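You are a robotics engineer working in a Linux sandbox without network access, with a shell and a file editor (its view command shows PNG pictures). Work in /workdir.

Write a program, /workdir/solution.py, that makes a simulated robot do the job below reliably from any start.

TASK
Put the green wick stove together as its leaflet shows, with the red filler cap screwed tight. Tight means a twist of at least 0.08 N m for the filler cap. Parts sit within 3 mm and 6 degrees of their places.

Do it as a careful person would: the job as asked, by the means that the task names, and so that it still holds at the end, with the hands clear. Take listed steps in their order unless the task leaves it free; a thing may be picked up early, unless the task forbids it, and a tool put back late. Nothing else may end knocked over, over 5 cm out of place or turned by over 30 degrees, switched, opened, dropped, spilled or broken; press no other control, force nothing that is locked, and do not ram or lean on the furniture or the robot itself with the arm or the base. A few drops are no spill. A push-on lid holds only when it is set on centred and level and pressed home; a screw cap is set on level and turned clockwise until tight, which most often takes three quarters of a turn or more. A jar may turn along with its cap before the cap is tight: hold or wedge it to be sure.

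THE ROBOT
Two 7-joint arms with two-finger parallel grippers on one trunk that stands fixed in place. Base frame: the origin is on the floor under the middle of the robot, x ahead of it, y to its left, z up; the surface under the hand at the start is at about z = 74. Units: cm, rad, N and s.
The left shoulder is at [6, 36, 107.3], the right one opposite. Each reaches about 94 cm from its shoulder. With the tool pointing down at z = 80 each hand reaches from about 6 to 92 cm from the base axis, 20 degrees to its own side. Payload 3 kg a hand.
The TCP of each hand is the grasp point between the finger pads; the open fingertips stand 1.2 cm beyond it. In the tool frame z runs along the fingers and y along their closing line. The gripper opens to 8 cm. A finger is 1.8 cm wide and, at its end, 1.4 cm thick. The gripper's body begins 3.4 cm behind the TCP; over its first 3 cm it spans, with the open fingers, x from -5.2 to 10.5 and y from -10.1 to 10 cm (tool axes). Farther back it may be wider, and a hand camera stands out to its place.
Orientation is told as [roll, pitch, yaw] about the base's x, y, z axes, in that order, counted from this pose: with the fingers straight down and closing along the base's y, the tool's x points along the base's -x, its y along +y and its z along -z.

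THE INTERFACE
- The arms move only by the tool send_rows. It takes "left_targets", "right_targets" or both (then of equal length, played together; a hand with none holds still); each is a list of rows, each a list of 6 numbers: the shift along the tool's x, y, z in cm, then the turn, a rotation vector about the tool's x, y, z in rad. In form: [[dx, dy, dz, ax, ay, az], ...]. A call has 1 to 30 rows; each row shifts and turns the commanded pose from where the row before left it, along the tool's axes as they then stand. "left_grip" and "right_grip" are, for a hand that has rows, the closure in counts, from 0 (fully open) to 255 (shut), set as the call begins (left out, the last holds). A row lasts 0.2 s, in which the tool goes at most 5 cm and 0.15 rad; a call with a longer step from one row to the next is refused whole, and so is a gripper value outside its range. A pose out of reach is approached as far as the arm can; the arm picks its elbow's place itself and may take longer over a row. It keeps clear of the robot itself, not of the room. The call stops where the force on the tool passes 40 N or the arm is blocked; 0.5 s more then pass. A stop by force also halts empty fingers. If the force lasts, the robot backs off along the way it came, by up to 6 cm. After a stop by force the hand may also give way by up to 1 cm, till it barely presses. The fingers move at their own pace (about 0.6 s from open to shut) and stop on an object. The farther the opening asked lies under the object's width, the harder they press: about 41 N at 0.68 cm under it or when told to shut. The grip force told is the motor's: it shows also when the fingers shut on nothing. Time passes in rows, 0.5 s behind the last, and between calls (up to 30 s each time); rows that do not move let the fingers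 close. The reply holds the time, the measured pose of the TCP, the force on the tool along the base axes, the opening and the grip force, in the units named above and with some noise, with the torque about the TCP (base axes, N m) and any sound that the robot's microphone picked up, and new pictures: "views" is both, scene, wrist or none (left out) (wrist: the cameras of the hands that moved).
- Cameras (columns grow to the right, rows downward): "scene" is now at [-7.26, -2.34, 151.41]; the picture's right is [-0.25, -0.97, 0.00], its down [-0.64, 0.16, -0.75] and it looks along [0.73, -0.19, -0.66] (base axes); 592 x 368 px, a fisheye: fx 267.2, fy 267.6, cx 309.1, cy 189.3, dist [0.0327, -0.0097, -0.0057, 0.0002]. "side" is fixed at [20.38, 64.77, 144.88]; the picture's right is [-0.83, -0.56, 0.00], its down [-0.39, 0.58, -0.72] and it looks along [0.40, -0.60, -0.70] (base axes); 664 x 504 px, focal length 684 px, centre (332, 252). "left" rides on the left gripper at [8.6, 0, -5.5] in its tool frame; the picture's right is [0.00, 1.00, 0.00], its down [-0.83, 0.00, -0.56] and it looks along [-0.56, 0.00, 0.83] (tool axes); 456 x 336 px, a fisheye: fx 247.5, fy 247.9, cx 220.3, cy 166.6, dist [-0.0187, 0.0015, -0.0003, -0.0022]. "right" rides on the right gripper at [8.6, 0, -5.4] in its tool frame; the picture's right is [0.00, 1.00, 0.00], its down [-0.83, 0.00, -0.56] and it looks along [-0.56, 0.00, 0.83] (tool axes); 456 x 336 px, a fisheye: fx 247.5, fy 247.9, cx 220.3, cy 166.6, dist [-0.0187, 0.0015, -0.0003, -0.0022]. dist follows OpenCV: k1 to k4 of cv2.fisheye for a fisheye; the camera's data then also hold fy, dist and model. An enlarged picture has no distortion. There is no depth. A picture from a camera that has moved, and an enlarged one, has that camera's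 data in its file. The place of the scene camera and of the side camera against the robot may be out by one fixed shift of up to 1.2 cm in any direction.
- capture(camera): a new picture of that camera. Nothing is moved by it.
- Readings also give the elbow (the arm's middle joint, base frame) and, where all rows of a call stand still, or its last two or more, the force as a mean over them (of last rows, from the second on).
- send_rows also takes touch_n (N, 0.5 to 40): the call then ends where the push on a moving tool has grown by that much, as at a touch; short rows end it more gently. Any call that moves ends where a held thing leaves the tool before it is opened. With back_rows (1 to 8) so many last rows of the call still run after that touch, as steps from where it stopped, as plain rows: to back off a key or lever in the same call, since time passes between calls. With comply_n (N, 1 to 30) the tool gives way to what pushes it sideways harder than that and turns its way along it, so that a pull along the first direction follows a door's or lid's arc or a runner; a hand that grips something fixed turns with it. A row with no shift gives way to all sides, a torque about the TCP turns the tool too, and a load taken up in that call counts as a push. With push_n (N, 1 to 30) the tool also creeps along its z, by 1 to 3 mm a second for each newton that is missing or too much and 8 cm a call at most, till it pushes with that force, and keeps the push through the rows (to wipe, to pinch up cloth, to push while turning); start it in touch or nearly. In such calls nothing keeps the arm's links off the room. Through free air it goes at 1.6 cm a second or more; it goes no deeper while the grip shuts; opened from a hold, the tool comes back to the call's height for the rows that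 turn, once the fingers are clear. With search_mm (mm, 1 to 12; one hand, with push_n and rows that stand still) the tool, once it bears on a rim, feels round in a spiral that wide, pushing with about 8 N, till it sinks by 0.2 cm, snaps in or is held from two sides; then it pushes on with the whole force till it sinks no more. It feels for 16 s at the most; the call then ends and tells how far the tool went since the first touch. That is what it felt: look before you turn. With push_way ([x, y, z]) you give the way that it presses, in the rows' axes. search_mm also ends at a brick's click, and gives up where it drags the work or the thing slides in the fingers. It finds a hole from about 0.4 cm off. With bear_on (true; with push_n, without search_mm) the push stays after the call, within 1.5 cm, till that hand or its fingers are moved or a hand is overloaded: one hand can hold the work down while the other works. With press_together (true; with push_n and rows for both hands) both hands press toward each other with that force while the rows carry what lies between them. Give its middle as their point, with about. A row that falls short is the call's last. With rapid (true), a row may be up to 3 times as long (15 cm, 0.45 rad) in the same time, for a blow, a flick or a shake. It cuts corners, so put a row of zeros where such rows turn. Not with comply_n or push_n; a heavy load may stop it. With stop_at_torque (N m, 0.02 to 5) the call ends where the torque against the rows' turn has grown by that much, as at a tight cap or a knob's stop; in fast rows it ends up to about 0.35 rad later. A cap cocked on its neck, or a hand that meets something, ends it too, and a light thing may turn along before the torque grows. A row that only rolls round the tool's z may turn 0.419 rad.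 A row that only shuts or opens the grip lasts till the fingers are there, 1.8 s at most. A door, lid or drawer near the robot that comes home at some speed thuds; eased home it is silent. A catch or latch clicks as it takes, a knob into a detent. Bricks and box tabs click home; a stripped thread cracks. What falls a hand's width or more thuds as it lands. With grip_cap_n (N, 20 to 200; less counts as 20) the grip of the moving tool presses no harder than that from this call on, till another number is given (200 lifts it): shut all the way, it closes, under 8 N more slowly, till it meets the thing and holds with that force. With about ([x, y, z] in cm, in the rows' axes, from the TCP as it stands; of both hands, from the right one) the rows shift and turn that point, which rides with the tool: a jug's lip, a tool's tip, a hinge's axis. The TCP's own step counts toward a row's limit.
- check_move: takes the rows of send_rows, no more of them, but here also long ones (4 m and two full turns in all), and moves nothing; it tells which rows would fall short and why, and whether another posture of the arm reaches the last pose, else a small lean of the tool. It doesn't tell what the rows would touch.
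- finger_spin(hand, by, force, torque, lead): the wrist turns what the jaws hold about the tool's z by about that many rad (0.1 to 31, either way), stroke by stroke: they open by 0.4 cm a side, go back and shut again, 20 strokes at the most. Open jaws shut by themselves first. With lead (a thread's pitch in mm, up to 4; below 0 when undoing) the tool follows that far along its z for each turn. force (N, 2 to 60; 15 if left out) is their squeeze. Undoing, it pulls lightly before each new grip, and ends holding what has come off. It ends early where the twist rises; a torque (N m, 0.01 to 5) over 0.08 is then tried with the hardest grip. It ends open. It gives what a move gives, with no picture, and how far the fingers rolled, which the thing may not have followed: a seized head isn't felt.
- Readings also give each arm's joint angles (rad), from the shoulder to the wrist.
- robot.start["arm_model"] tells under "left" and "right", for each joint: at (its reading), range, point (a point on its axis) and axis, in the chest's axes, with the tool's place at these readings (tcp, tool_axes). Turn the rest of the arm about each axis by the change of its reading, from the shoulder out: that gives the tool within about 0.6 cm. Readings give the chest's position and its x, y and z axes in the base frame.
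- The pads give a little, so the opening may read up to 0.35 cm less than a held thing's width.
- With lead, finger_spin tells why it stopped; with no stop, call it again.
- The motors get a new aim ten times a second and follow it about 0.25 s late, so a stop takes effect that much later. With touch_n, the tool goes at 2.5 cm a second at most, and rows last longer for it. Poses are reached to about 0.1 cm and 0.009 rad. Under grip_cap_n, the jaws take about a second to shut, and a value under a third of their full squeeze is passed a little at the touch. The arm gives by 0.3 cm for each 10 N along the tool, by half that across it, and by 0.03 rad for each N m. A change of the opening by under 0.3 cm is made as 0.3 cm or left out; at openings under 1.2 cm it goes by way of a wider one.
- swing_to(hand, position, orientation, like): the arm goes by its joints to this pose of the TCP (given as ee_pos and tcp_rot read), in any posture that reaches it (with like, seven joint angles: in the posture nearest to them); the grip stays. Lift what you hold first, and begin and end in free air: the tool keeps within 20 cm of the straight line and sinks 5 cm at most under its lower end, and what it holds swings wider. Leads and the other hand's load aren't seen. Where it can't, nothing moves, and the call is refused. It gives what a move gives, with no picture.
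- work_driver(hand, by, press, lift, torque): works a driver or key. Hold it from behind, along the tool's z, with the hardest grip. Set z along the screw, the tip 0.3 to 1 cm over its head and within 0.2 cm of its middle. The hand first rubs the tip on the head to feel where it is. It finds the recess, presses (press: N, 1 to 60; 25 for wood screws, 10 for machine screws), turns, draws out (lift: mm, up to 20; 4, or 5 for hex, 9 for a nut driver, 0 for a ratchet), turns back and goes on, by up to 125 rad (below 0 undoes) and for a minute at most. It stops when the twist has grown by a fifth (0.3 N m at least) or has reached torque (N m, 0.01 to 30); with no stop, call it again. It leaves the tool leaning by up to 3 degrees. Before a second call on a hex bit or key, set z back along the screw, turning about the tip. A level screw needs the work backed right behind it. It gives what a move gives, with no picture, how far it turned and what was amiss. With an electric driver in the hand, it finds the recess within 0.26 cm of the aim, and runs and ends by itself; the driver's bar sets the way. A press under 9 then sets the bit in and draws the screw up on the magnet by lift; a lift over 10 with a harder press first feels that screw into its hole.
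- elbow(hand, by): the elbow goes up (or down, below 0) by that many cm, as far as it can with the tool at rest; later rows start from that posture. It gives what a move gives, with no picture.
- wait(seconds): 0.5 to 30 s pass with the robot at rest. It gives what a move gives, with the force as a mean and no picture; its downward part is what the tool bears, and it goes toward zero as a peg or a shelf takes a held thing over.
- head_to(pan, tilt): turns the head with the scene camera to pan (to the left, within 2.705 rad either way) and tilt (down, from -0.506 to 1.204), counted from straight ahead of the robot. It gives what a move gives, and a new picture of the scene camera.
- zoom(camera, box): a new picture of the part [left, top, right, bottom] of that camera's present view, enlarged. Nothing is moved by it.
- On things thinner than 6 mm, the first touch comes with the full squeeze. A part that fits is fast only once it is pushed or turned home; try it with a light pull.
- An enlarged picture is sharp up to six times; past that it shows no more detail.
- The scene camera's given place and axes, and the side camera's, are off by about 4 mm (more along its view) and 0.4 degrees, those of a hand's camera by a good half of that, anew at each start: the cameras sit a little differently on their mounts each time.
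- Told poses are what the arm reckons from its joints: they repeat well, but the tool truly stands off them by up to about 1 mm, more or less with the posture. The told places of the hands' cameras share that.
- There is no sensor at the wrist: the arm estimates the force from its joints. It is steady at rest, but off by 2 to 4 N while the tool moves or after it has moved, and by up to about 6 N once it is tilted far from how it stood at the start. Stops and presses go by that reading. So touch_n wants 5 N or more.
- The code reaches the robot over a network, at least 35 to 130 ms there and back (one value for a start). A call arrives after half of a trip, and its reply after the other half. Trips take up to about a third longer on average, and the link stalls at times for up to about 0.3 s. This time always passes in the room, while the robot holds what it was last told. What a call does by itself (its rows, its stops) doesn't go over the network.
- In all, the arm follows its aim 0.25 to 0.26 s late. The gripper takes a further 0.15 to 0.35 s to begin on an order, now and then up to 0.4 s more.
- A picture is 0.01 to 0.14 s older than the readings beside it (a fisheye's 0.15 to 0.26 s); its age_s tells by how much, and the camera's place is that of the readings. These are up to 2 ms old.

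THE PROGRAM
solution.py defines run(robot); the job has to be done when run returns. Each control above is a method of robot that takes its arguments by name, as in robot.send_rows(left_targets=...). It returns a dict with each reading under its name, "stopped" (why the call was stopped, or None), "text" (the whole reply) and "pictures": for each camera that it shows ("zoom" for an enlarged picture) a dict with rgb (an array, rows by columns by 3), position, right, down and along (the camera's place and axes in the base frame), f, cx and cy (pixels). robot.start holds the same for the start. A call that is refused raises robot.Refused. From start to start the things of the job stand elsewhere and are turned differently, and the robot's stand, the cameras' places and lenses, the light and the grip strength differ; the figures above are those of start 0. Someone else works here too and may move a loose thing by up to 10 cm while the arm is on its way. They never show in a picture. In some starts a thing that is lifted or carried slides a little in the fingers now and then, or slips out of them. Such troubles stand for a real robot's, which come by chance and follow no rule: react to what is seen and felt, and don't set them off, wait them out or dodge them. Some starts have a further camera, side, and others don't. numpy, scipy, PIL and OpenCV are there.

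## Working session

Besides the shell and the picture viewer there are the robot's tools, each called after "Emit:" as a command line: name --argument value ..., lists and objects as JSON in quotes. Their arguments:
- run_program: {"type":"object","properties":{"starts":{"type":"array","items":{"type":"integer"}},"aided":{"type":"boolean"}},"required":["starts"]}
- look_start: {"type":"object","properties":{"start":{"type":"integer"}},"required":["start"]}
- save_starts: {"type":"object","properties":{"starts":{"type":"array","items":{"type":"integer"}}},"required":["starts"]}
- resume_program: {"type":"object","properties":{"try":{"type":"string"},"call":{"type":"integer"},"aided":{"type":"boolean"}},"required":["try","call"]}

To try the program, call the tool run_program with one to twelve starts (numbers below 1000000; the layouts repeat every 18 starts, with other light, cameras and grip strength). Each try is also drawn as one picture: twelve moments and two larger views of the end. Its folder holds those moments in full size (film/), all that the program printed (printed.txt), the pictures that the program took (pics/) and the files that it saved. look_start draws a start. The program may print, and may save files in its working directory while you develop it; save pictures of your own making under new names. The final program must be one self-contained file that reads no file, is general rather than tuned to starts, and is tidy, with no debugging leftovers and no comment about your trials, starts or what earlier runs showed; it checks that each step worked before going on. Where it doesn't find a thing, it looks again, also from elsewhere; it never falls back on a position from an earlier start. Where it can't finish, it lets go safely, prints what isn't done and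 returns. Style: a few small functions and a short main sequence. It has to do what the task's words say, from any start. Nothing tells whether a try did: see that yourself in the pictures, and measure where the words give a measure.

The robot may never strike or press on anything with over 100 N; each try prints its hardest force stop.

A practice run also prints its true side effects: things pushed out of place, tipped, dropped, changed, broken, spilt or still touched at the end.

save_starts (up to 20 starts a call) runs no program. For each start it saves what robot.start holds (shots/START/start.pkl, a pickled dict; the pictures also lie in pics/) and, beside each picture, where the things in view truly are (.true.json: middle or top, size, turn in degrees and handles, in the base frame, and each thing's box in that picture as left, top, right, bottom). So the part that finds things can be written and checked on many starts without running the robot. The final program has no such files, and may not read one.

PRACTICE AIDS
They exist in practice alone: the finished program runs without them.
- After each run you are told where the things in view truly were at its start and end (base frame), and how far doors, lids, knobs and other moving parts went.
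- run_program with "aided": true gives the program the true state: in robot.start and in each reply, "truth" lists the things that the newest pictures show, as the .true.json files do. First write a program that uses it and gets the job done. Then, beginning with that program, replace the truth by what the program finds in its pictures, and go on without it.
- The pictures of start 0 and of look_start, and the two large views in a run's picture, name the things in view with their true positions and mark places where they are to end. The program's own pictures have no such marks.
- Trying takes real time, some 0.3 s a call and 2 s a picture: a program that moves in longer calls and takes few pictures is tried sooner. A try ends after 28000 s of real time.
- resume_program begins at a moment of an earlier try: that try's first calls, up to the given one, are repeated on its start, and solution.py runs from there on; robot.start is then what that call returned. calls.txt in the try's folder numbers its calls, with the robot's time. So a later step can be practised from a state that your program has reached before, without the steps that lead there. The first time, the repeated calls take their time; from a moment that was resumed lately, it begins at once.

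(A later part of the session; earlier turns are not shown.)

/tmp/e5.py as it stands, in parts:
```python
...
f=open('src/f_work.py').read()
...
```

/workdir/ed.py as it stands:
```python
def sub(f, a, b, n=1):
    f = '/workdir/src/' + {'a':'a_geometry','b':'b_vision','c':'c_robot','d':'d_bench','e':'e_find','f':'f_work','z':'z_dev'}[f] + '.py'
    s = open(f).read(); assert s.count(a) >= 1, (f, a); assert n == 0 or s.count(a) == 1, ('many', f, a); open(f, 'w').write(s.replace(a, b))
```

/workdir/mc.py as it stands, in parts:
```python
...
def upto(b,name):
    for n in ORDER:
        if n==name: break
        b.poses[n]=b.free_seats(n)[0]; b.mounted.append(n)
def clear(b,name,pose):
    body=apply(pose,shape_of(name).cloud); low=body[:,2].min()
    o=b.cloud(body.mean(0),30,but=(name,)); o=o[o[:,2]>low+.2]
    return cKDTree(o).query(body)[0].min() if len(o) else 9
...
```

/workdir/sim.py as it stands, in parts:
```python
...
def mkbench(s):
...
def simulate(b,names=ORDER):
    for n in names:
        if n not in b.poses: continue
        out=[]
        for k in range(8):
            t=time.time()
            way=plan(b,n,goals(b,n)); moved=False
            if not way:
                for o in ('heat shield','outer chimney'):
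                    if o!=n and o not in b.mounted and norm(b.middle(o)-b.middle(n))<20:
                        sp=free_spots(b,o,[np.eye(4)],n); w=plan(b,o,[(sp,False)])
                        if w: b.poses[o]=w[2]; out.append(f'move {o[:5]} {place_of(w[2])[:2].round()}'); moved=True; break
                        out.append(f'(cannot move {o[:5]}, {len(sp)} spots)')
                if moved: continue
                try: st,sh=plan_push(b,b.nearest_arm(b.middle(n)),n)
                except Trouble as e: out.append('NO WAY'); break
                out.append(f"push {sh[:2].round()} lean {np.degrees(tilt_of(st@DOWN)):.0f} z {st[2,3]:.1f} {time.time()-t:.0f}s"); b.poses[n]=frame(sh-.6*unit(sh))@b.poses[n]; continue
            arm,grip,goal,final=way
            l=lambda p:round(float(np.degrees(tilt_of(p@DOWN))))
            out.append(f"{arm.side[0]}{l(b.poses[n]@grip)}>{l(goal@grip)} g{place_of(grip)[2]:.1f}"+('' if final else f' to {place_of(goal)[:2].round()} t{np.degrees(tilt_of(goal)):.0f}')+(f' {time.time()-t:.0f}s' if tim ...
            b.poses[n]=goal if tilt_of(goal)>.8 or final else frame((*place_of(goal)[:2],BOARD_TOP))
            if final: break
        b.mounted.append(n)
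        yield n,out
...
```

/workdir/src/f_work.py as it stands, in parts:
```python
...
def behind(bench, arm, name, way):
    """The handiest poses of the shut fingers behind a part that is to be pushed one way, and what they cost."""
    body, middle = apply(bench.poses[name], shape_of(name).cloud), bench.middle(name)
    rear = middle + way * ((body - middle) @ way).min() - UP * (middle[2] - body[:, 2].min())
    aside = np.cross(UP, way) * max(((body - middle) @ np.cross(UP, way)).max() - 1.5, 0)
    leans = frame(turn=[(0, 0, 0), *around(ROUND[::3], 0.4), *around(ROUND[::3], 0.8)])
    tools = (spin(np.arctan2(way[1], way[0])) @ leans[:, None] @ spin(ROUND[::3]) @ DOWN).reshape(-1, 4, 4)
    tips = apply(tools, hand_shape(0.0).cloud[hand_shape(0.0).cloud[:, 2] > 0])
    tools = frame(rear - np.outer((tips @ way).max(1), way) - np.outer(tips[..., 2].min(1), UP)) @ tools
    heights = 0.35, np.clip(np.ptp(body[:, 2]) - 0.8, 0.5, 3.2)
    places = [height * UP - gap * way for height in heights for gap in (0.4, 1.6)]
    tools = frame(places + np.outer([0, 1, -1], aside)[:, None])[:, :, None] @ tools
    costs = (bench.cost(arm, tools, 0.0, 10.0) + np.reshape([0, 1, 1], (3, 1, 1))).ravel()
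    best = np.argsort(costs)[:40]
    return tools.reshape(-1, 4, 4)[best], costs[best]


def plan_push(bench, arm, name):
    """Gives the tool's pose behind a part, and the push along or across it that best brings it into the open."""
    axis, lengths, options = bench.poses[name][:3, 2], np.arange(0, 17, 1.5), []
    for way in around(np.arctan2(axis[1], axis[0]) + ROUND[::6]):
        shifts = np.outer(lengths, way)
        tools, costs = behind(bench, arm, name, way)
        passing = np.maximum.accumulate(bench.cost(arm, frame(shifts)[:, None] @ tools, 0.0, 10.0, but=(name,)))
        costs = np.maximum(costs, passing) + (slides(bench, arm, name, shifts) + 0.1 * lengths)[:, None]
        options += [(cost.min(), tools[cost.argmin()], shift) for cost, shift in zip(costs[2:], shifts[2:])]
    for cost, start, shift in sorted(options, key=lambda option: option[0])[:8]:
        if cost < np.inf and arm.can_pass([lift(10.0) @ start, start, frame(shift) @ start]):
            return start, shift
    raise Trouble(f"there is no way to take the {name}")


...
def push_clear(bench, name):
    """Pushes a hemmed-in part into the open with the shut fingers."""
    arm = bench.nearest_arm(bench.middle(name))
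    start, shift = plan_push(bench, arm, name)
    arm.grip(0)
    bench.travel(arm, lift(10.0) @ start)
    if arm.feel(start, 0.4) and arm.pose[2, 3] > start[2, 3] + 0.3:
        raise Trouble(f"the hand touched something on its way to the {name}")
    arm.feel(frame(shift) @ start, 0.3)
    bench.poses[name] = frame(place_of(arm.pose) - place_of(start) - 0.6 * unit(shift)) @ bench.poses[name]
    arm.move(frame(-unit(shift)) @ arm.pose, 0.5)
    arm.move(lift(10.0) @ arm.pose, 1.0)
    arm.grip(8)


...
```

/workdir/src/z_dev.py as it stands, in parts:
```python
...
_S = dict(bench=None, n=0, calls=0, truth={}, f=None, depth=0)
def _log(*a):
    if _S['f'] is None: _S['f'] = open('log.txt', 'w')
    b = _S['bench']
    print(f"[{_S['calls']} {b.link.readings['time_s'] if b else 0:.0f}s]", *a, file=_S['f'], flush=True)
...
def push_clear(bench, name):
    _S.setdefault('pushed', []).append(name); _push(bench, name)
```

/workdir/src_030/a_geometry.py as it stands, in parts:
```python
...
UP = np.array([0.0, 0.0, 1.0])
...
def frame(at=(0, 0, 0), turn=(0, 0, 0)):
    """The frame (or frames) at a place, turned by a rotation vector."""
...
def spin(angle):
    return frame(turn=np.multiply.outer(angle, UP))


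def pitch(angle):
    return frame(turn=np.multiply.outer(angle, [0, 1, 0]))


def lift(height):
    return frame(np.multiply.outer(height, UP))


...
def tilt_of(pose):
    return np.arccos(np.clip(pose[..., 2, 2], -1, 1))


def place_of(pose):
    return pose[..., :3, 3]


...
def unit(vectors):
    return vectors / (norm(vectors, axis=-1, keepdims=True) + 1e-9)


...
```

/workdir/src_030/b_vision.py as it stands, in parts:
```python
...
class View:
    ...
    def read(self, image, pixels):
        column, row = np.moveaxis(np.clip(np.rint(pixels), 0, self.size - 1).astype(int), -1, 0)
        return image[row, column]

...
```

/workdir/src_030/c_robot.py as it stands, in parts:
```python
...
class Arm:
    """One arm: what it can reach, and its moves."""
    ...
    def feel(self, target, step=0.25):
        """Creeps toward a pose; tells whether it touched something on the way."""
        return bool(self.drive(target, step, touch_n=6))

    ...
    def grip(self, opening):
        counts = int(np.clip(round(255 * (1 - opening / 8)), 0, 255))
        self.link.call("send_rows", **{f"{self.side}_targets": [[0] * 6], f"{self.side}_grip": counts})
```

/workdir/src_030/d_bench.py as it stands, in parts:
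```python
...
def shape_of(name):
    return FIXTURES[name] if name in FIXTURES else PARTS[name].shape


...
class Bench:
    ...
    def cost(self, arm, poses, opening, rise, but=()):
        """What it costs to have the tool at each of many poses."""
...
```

```bash
cd /workdir && python - <<'E'
from ed import sub
sub('f','''    heights = 0.35, np.clip(np.ptp(body[:, 2]) - 0.8, 0.5, 3.2)
    places = [height * UP - gap * way for height in heights for gap in (0.4, 1.6)]
    tools = frame(places + np.outer([0, 1, -1], aside)[:, None])[:, :, None] @ tools
''','''    places = np.clip(np.ptp(body[:, 2]) / 2 - 0.5, 0.35, 2) * UP - np.outer([0.4, 1.6], way)
    tools = frame(places + np.outer([0, 1, -1], aside)[:, None])[:, :, None] @ tools
''')
sub('f','''    arm.feel(frame(shift) @ start, 0.3)
    bench.poses[name] = frame(place_of(arm.pose) - place_of(start) - 0.6 * unit(shift)) @ bench.poses[name]
''','''    arm.feel(frame(shift) @ start, 0.3)
    bench.poses[name] = frame(place_of(arm.pose) - place_of(start) - unit(shift)) @ bench.poses[name]
''')
sub('f','''        passing = np.maximum.accumulate(bench.cost(arm, frame(shifts)[:, None] @ tools, 0.0, 10.0, but=(name,)))
''','''        passing = np.maximum.accumulate(bench.cost(arm, frame(shifts + way)[:, None] @ tools, 0.0, 10.0, but=(name,)))
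''')
sub('f','''options += [(cost.min(), tools[cost.argmin()], shift) for''','''options += [(cost.min(), tools[cost.argmin()], shift + way) for''')
s=open('sim.py').read().replace("sh-.6*unit(sh)","sh-unit(sh)"); open('sim.py','w').write(s)
E
cat > mc4.py <<'E'
from mc import *
part=int(sys.argv[1])
for s in ((13,0,4),(2,12,15))[part]:
  for name,r in (('inner chimney',2),('outer chimney',2.85)):
    for y,a in ((-27.4,90),(-32,-90),(-36,90)):
        b=mkbench(s); upto(b,name); p=b.poses['board']@frame((-5.9+.6+r,y,r-.05))@spin(np.radians(a))@pitch(np.pi/2)@frame(-shape_of(name).middle)
        if clear(b,name,p)<.3: continue
        b.poses[name]=p
        out=list(simulate(b,[name]))[0][1]
        print(s,name,y,'OK ' if 'to' not in out[-1] and '>' in out[-1] else 'BAD',' | '.join(o.split(' z ')[0].split(' g')[0] for o in out),flush=True)
print('done')
E
for p in 0 1; do (OMP_NUM_THREADS=1 nohup timeout 3000 python mc4.py $p > /tmp/mc$p.txt 2>&1 &); done; sleep 500; cat /tmp/mc0.txt /tmp/mc1.txt | grep -v missing | cut -c1-220
```

```text
13 inner chimney -27.4 OK  move heat  [60. 11.] | push [ 0. 13.] lean 23 | r0>0 | r45>45 | r0>0
13 inner chimney -32 OK  move heat  [60. 11.] | move outer [46.  9.] | push [ 0. -8.] lean 23 | r45>45 | r0>0
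13 inner chimney -36 OK  move heat  [60. 11.] | move outer [46.  9.] | push [-0. -6.] lean 23 | r15>15 | r45>45 | r0>0
13 outer chimney -27.4 OK  r33>30 | l45>45 | l0>0
13 outer chimney -32 OK  move heat  [60. 11.] | push [ 0. -7.] lean 23 | r47>45 | r0>0
13 outer chimney -36 OK  move heat  [60. 11.] | r26>26 | r45>45 | r0>0
0 inner chimney -27.4 OK  move heat  [52. 16.] | move outer [66. 13.] | push [ 0. 13.] lean 23 | r0>0 | r45>45 | r0>0
0 inner chimney -32 OK  move heat  [52. 16.] | move outer [66. 13.] | push [ 0. 14.] lean 23 | r0>0 | r45>45 | r0>0
0 inner chimney -36 OK  move heat  [52. 16.] | move outer [66. 13.] | push [-0. -5.] lean 23 | r22>22 | r45>45 | r0>0
0 outer chimney -27.4 OK  r33>30 | l45>45 | l0>0
0 outer chimney -32 OK  move heat  [52. 16.] | push [-0. -7.] lean 23 | r47>45 | r0>0
0 outer chimney -36 OK  move heat  [52. 16.] | r26>26 | r45>45 | r0>0
4 inner chimney -27.4 OK  move heat  [47. 14.] | move outer [33. 13.] | push [-0. 13.] lean 23 | r0>0 | r45>45 | r0>0
4 inner chimney -32 OK  move heat  [47. 14.] | move outer [33. 13.] | push [ 0. -8.] lean 23 | r45>45 | r0>0
4 inner chimney -36 OK  move heat  [47. 14.] | move outer [33. 13.] | push [ 0. -5.] lean 23 | r15>15 | r45>45 | r0>0
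done
12 inner chimney -27.4 OK  move heat  [62. 17.] | move outer [48. 14.] | push [ 0. 13.] lean 23 | r0>0 | r45>45 | r0>0
12 inner chimney -32 OK  move heat  [62. 17.] | move outer [48. 14.] | push [ 1. 14.] lean 23 | r0>15 | r45>45 | r0>0
12 inner chimney -36 OK  move heat  [62. 17.] | push [-0. -5.] lean 23 | r15>0 | r45>45 | r0>0
12 outer chimney -27.4 OK  r33>30 | l45>45 | l0>0
12 outer chimney -32 OK  move heat  [62. 17.] | push [-0. -7.] lean 23 | r47>45 | r0>0
12 outer chimney -36 OK  r26>26 | l45>45 | l0>0
15 inner chimney -27.4 OK  move heat  [62. 16.] | move outer [48. 13.] | push [ 1. 13.] lean 23 | r0>0 | r45>45 | r0>0
15 inner chimney -32 OK  move heat  [62. 16.] | move outer [48. 13.] | push [ 1. 14.] lean 23 | r0>0 | r45>45 | r0>0
15 inner chimney -36 OK  move heat  [62. 16.] | push [-0. -5.] lean 23 | r15>15 | r45>45 | r0>0
15 outer chimney -27.4 OK  r33>30 | l45>45 | l0>0
15 outer chimney -32 OK  move heat  [62. 16.] | push [-0. -7.] lean 23 | r47>45 | r0>0
15 outer chimney -36 OK  r26>26 | l45>45 | l0>0
done
```

```bash
cd /workdir && cp z_dev_clean.py src/z_dev.py && cat >> src/z_dev.py <<'E'
ORDER = ('burner ring', 'inner chimney')
_drive2 = Arm.drive
def drive(self, target, step=4.0, **k):
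    if self.holding == 'inner chimney' and self.holding not in _S.setdefault('toppled', []) and 'insert' in [f.name for f in _tb.extract_stack()]:
        _S['toppled'].append(self.holding); rng = np.random.default_rng(int(1000 * self.link.readings['time_s']))
        _drive2(self, lift(-3.0) @ self.pose @ pitch(0.55 if rng.random() < .5 else -0.5), 3.0); self.grip(8); _log('   test topple')
        return 'the held thing left the tool (test)'
    return _drive2(self, target, step, **k)
Arm.drive = drive
_carry, _slides, _room = carry, slides, make_room
def carry(bench, name, views, choices):
    if 'chimney' in name and tilt_of(bench.poses[name]) > 0.8 and _S.setdefault('pushed', 0) < 2:
        _S['force'] = True; return False
    return _carry(bench, name, views, choices)
def slides(bench, arm, name, shifts):
    c = _slides(bench, arm, name, shifts)
    if _S.get('force'):
        along = abs(unit(shifts[-1]) @ bench.poses[name][:3, 2]) > 0.7
        c = np.where(np.isfinite(c), 20 * (along != (_S['pushed'] == 0)) - 0.6 * np.minimum(norm(shifts, axis=1), 12), np.inf)
    return c
def make_room(bench, name):
    if not _S.get('force'): return _room(bench, name)
    try: push_clear(bench, name)
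    finally: _S['force'] = False; _S['pushed'] += 1
E
./mk.sh
```

```text
ok 0.5 {'filler cap': 59, 'burner ring': 15, 'inner chimney': 79, 'outer chimney': 68, 'heat shield': 54, 'pan support': 20, 'first leg': 65, 'second leg': 65, 'third leg': 65}
```

Emit:
run_program --starts '[2,9,12,13,14,15]' --aided true

```text
start 2: the program ran to its end; ended at 854 s after 451 calls; force stops 0; side effects: none; picture: runs/034_start2/film.png
truly, at the start (base frame, cm): stove base middle [52.6, 5.9, 79.3], turned -90.0 degrees; burner ring middle [48.2, 22.5, 76.1], turned -90.0 degrees; inner chimney middle [51.4, -35.6, 79.1], turned 45.0 degrees; outer chimney middle [50.4, -10.7, 79.5], turned -164.0 degrees; heat shield middle [55.4, -23.7, 80.1], turned 89.0 degrees; stove leg middle [44.5, -20.0, 82.5], turned -90.0 degrees; stove leg middle [44.5, -25.8, 82.5], turned -90.0 degrees; stove leg middle [44.5, -31.6, 82.5], turned -90.0 degrees; pan support middle [53.7, 39.4, 76.1], turned -90.0 degrees; filler cap middle [42.6, 37.2, 75.7], turned -180.0 degrees; stove leaflet middle [80.1, 17.3, 87.3], turned -89.0 degrees; stove parts board middle [52.6, 5.9, 75.8], turned -90.0 degrees; sieve disc middle [64.5, -48.5, 75.0], turned -90.0 degrees; pulp bag middle [78.5, -48.5, 77.2], turned -90.0 degrees
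truly, at the end (base frame, cm): stove base middle [52.6, 5.9, 79.3], turned -90.0 degrees; burner ring middle [52.7, 5.9, 83.3], turned -81.0 degrees; inner chimney middle [49.3, -30.5, 76.8], turned 5.0 degrees; outer chimney middle [60.8, -6.3, 79.5], turned -98.0 degrees; heat shield middle [47.1, 23.0, 80.1], turned 121.0 degrees; stove leg middle [44.5, -20.0, 82.5], turned -90.0 degrees; stove leg middle [44.5, -25.8, 82.5], turned -90.0 degrees; stove leg middle [44.5, -31.6, 82.5], turned -90.0 degrees; pan support middle [53.7, 39.4, 76.1], turned -90.0 degrees; filler cap middle [42.6, 37.2, 75.7], turned -180.0 degrees
Trouble: the right hand did not get there: the held thing left the tool (test).
Trouble: the hand touched something on its way to the inner chimney.
Not done: inner chimney

start 9: the program ran to its end; ended at 1418 s after 906 calls; force stops 0; side effects: none; picture: runs/034_start9/film.png
truly, at the start (base frame, cm): stove base middle [47.9, -4.7, 79.3], turned -90.0 degrees; burner ring middle [43.4, 11.8, 76.1], turned -90.0 degrees; inner chimney middle [40.1, -25.1, 79.1], turned 168.0 degrees; outer chimney middle [59.9, -21.3, 79.5], turned 18.0 degrees; heat shield middle [58.6, -38.5, 80.1], turned -90.0 degrees; stove leg middle [40.0, -30.7, 82.5], turned -90.0 degrees; stove leg middle [40.0, -36.5, 82.5], turned -90.0 degrees; stove leg middle [40.0, -42.3, 82.5], turned -90.0 degrees; pan support middle [51.0, 32.4, 76.1], turned 83.0 degrees; filler cap middle [36.3, 25.3, 75.7], turned 133.0 degrees; stove parts board middle [47.9, -4.7, 75.8], turned -90.0 degrees; sieve disc middle [59.5, -58.5, 75.0], turned -90.0 degrees; stove leaflet middle [76.6, 9.8, 87.3], turned -92.0 degrees; pulp bag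 middle [73.5, -58.5, 77.2], turned -90.0 degrees
truly, at the end (base frame, cm): stove base middle [47.9, -4.7, 79.3], turned -90.0 degrees; burner ring middle [47.9, -4.7, 83.3], turned -82.0 degrees; inner chimney middle [45.8, -0.8, 85.1], turned 151.0 degrees; outer chimney middle [59.9, -21.3, 79.5], turned 18.0 degrees; heat shield middle [58.6, -38.5, 80.1], turned -90.0 degrees; stove leg middle [40.4, -31.1, 82.5], turned -89.0 degrees; stove leg middle [40.0, -36.5, 82.5], turned -90.0 degrees; stove leg middle [40.0, -42.3, 82.5], turned -90.0 degrees; pan support middle [51.0, 32.4, 76.1], turned 83.0 degrees; filler cap middle [36.3, 25.3, 75.7], turned 133.0 degrees
Trouble: the right hand did not get there: the held thing left the tool (test).
Trouble: there is no way to take the inner chimney.
Trouble: the right hand did not get there: stopped in row 12 (right hand): the held thing left the tool; the commanded pose is now the measured one.
Trouble: the inner chimney is nowhere to be seen.
Trouble: the inner chimney is nowhere to be seen.
Trouble: the inner chimney is nowhere to be seen.
Trouble: the inner chimney is nowhere to be seen.
Trouble: the inner chimney is nowhere to be seen.
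Trouble: the inner chimney is nowhere to be seen.
Trouble: the inner chimney is nowhere to be seen.
Trouble: the inner chimney is nowhere to be seen.
Trouble: the inner chimney is nowhere to be seen.
Trouble: the inner chimney is nowhere to be seen.
Not done: inner chimney

start 12: the program ran to its end; ended at 1403 s after 961 calls; force stops 0; side effects: none; picture: runs/034_start12/film.png
truly, at the start (base frame, cm): stove base middle [55.7, -4.6, 79.3], turned -92.0 degrees; burner ring middle [51.7, 12.0, 76.1], turned -92.0 degrees; inner chimney middle [43.0, -20.3, 79.1], turned -1.0 degrees; outer chimney middle [65.9, -24.7, 79.5], turned -148.0 degrees; heat shield middle [62.8, -37.0, 80.1], turned 19.0 degrees; stove leg middle [46.9, -30.3, 82.5], turned -92.0 degrees; stove leg middle [46.8, -36.1, 82.5], turned -92.0 degrees; stove leg middle [46.6, -41.9, 82.5], turned -92.0 degrees; pan support middle [50.3, 34.7, 76.1], turned 31.0 degrees; filler cap middle [66.9, 14.3, 75.7], turned 164.0 degrees; stove parts board middle [55.7, -4.6, 75.8], turned -92.0 degrees; stove leaflet middle [86.8, 13.7, 87.3], turned -95.0 degrees
truly, at the end (base frame, cm): stove base middle [55.7, -4.6, 79.3], turned -92.0 degrees; burner ring middle [55.7, -4.6, 83.3], turned -69.0 degrees; inner chimney middle [-16.1, -14.3, 6.5], turned 71.0 degrees; outer chimney middle [65.9, -24.7, 79.5], turned -148.0 degrees; heat shield middle [62.8, -37.0, 80.1], turned 19.0 degrees; stove leg middle [46.9, -30.3, 82.5], turned -92.0 degrees; stove leg middle [46.8, -36.1, 82.5], turned -92.0 degrees; stove leg middle [46.6, -41.9, 82.5], turned -92.0 degrees; pan support middle [50.3, 34.7, 76.1], turned 31.0 degrees; filler cap middle [66.9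, 14.3, 75.7], turned 164.0 degrees
Trouble: the burner ring is no longer where it was.
Trouble: the right hand did not get there: the held thing left the tool (test).
Trouble: the inner chimney is nowhere to be seen.
Trouble: the inner chimney is nowhere to be seen.
Trouble: the inner chimney is nowhere to be seen.
Trouble: the inner chimney is nowhere to be seen.
Trouble: the inner chimney is nowhere to be seen.
Trouble: the inner chimney is nowhere to be seen.
Trouble: the inner chimney is nowhere to be seen.
Trouble: the inner chimney is nowhere to be seen.
Trouble: the inner chimney is nowhere to be seen.
Trouble: the inner chimney is nowhere to be seen.
Trouble: the inner chimney is nowhere to be seen.
Trouble: the inner chimney is nowhere to be seen.
Trouble: the inner chimney is nowhere to be seen.
Not done: inner chimney

start 13: the program ran to its end; ended at 500 s after 278 calls; force stops 0; side effects: none; picture: runs/034_start13/film.png
truly, at the start (base frame, cm): stove base middle [54.1, -9.2, 79.3], turned -90.0 degrees; burner ring middle [49.7, 7.4, 76.1], turned -90.0 degrees; inner chimney middle [50.8, -30.2, 79.1], turned -120.0 degrees; outer chimney middle [47.7, -58.5, 76.9], turned -169.0 degrees; heat shield middle [65.2, -43.1, 80.1], turned -58.0 degrees; stove leg middle [45.9, -35.1, 82.5], turned -90.0 degrees; stove leg middle [45.8, -40.9, 82.5], turned -90.0 degrees; stove leg middle [45.8, -46.7, 82.5], turned -90.0 degrees; pan support middle [50.5, 29.4, 76.1], turned -27.0 degrees; filler cap middle [60.9, 9.1, 75.7], turned 32.0 degrees; stove leaflet middle [83.6, 7.1, 87.3], turned -85.0 degrees; stove parts board middle [54.1, -9.2, 75.8], turned -90.0 degrees
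truly, at the end (base frame, cm): stove base middle [54.1, -9.2, 79.3], turned -90.0 degrees; burner ring middle [54.0, -9.2, 83.3], turned -87.0 degrees; inner chimney middle [54.1, -9.2, 86.7], turned -61.0 degrees; outer chimney middle [47.7, -58.5, 76.9], turned -169.0 degrees; heat shield middle [65.2, -43.1, 80.1], turned -58.0 degrees; stove leg middle [45.9, -35.1, 82.5], turned -91.0 degrees; stove leg middle [45.8, -40.9, 82.5], turned -90.0 degrees; stove leg middle [45.8, -46.7, 82.5], turned -90.0 degrees; pan support middle [50.5, 29.4, 76.1], turned -27.0 degrees; filler cap middle [60.9, 9.1, 75.7], turned 32.0 degrees
Trouble: the right hand did not get there: the held thing left the tool (test).
The stove is assembled.

start 14: the program ran to its end; ended at 742 s after 463 calls; force stops 0; side effects: none; picture: runs/034_start14/film.png
truly, at the start (base frame, cm): stove base middle [45.7, -4.0, 79.3], turned -90.0 degrees; burner ring middle [41.3, 12.5, 76.1], turned -90.0 degrees; inner chimney middle [41.9, -24.9, 79.1], turned -20.0 degrees; outer chimney middle [57.2, -21.9, 79.5], turned -123.0 degrees; heat shield middle [46.3, -38.4, 80.1], turned 26.0 degrees; stove leg middle [37.5, -30.0, 82.5], turned -90.0 degrees; stove leg middle [37.5, -35.8, 82.5], turned -90.0 degrees; stove leg middle [37.4, -41.6, 82.5], turned -90.0 degrees; pan support middle [50.1, 31.6, 76.1], turned -162.0 degrees; filler cap middle [54.4, 14.8, 75.7], turned 156.0 degrees; stove leaflet middle [79.3, 11.3, 87.3], turned -84.0 degrees; sieve disc middle [59.5, -58.5, 75.0], turned -90.0 degrees; stove parts board middle [45.7, -4.0, 75.8], turned -90.0 degrees
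truly, at the end (base frame, cm): stove base middle [45.7, -4.0, 79.3], turned -90.0 degrees; burner ring middle [45.7, -4.0, 83.3], turned -86.0 degrees; inner chimney middle [45.7, -4.1, 86.7], turned -2.0 degrees; outer chimney middle [49.6, 10.4, 79.5], turned -45.0 degrees; heat shield middle [40.2, 15.7, 80.1], turned 96.0 degrees; stove leg middle [37.5, -30.0, 82.5], turned -90.0 degrees; stove leg middle [37.5, -35.8, 82.5], turned -90.0 degrees; stove leg middle [37.4, -41.6, 82.5], turned -90.0 degrees; pan support middle [50.1, 31.6, 76.1], turned -162.0 degrees; filler cap middle [54.4, 14.8, 75.7], turned 156.0 degrees
Trouble: the right hand did not get there: the held thing left the tool (test).
Trouble: the hand touched something on its way to the inner chimney.
Trouble: the hand touched something on its way to the inner chimney.
Trouble: the hand touched something on its way to the inner chimney.
The stove is assembled.

start 15: the program ran to its end; ended at 596 s after 371 calls; force stops 0; side effects: none; picture: runs/034_start15/film.png
truly, at the start (base frame, cm): stove base middle [54.8, -5.4, 79.3], turned -93.0 degrees; burner ring middle [51.2, 11.3, 76.1], turned -93.0 degrees; inner chimney middle [50.8, -21.7, 79.1], turned 117.0 degrees; outer chimney middle [63.4, -24.1, 79.5], turned -172.0 degrees; heat shield middle [60.5, -38.8, 80.1], turned 145.0 degrees; stove leg middle [45.4, -30.9, 82.5], turned -93.0 degrees; stove leg middle [45.0, -36.7, 82.5], turned -93.0 degrees; stove leg middle [44.7, -42.5, 82.5], turned -93.0 degrees; pan support middle [48.1, 31.8, 76.1], turned 110.0 degrees; filler cap middle [66.6, 14.8, 75.7], turned -76.0 degrees; stove leaflet middle [90.5, 7.0, 87.3], turned -80.0 degrees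; stove parts board middle [54.8, -5.4, 75.8], turned -93.0 degrees
truly, at the end (base frame, cm): stove base middle [54.8, -5.4, 79.3], turned -93.0 degrees; burner ring middle [54.8, -5.4, 83.3], turned -89.0 degrees; inner chimney middle [54.7, -5.5, 86.7], turned -154.0 degrees; outer chimney middle [62.1, 7.7, 79.5], turned -115.0 degrees; heat shield middle [54.5, 15.0, 80.1], turned -163.0 degrees; stove leg middle [45.4, -30.9, 82.5], turned -93.0 degrees; stove leg middle [45.0, -36.7, 82.5], turned -93.0 degrees; stove leg middle [44.7, -42.5, 82.5], turned -93.0 degrees; pan support middle [48.1, 31.8, 76.1], turned 110.0 degrees; filler cap middle [66.6, 14.8, 75.7], turned -76.0 degrees
Trouble: the right hand did not get there: the held thing left the tool (test).
The stove is assembled.
```

```bash
cd /workdir; ls; ls src runs | head -100
```

```text
__pycache__
dev.py
ed.py
endcheck.py
geo.py
mc.py
mc2.py
mc3.py
mc4.py
mk.sh
mont.py
off.py
ov.py
pics
rp.py
runs
shots
sim.py
sm.py
solution.py
solution_030.py
src
src_017
src_018
src_024
src_028
src_030
start0
t1.py
t10.py
t11.py
t12.py
t13.py
t14.py
t15.py
t16.py
t17.py
t18.py
t19.py
t2.py
t20.py
t21.py
t22.py
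t23.py
t24.py
t25.py
t26.py
t27.py
t28.py
t29.py
t3.py
t30.py
t31.py
t4.py
t5.py
t6.py
t7.py
t8.py
t9.py
tl.py
vw.py
z_dev_clean.py
runs:
002_start0
003_start7
004_start0
005_start0
006_start0
007_start0
008_start0
009_start0
010_start1
010_start10
010_start11
010_start13
010_start16
010_start17
010_start4
010_start5
010_start6
010_start7
010_start8
010_start9
011_start3
012_start12
012_start3
013_start12
014_start3
015_start12
015_start14
015_start15
015_start2
015_start3
016_start12
016_start14
016_start2
016_start3
017_start0
017_start1
017_start10
017_start11
017_start13
017_start16
017_start4
017_start5
017_start6
017_start7
017_start8
017_start9
018_start10
018_start4
018_start5
018_start6
018_start7
018_start8
019_start12
019_start2
019_start3
019_start4
020_start12
020_start14
020_start15
020_start16
020_start17
020_start9
021_start4
022_start7
023_start7
024_start7
025_start14
025_start16
025_start17
025_start2
025_start4
025_start9
026_start12
026_start14
026_start16
026_start17
026_start2
026_start3
027_start18
027_start19
027_start23
027_start24
027_start25
027_start26
027_start28
027_start29
027_start31
028_start20
028_start22
028_start23
028_start28
029_start36
029_start37
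029_start38
029_start39
029_start40
029_start41
029_start42
029_start43
```

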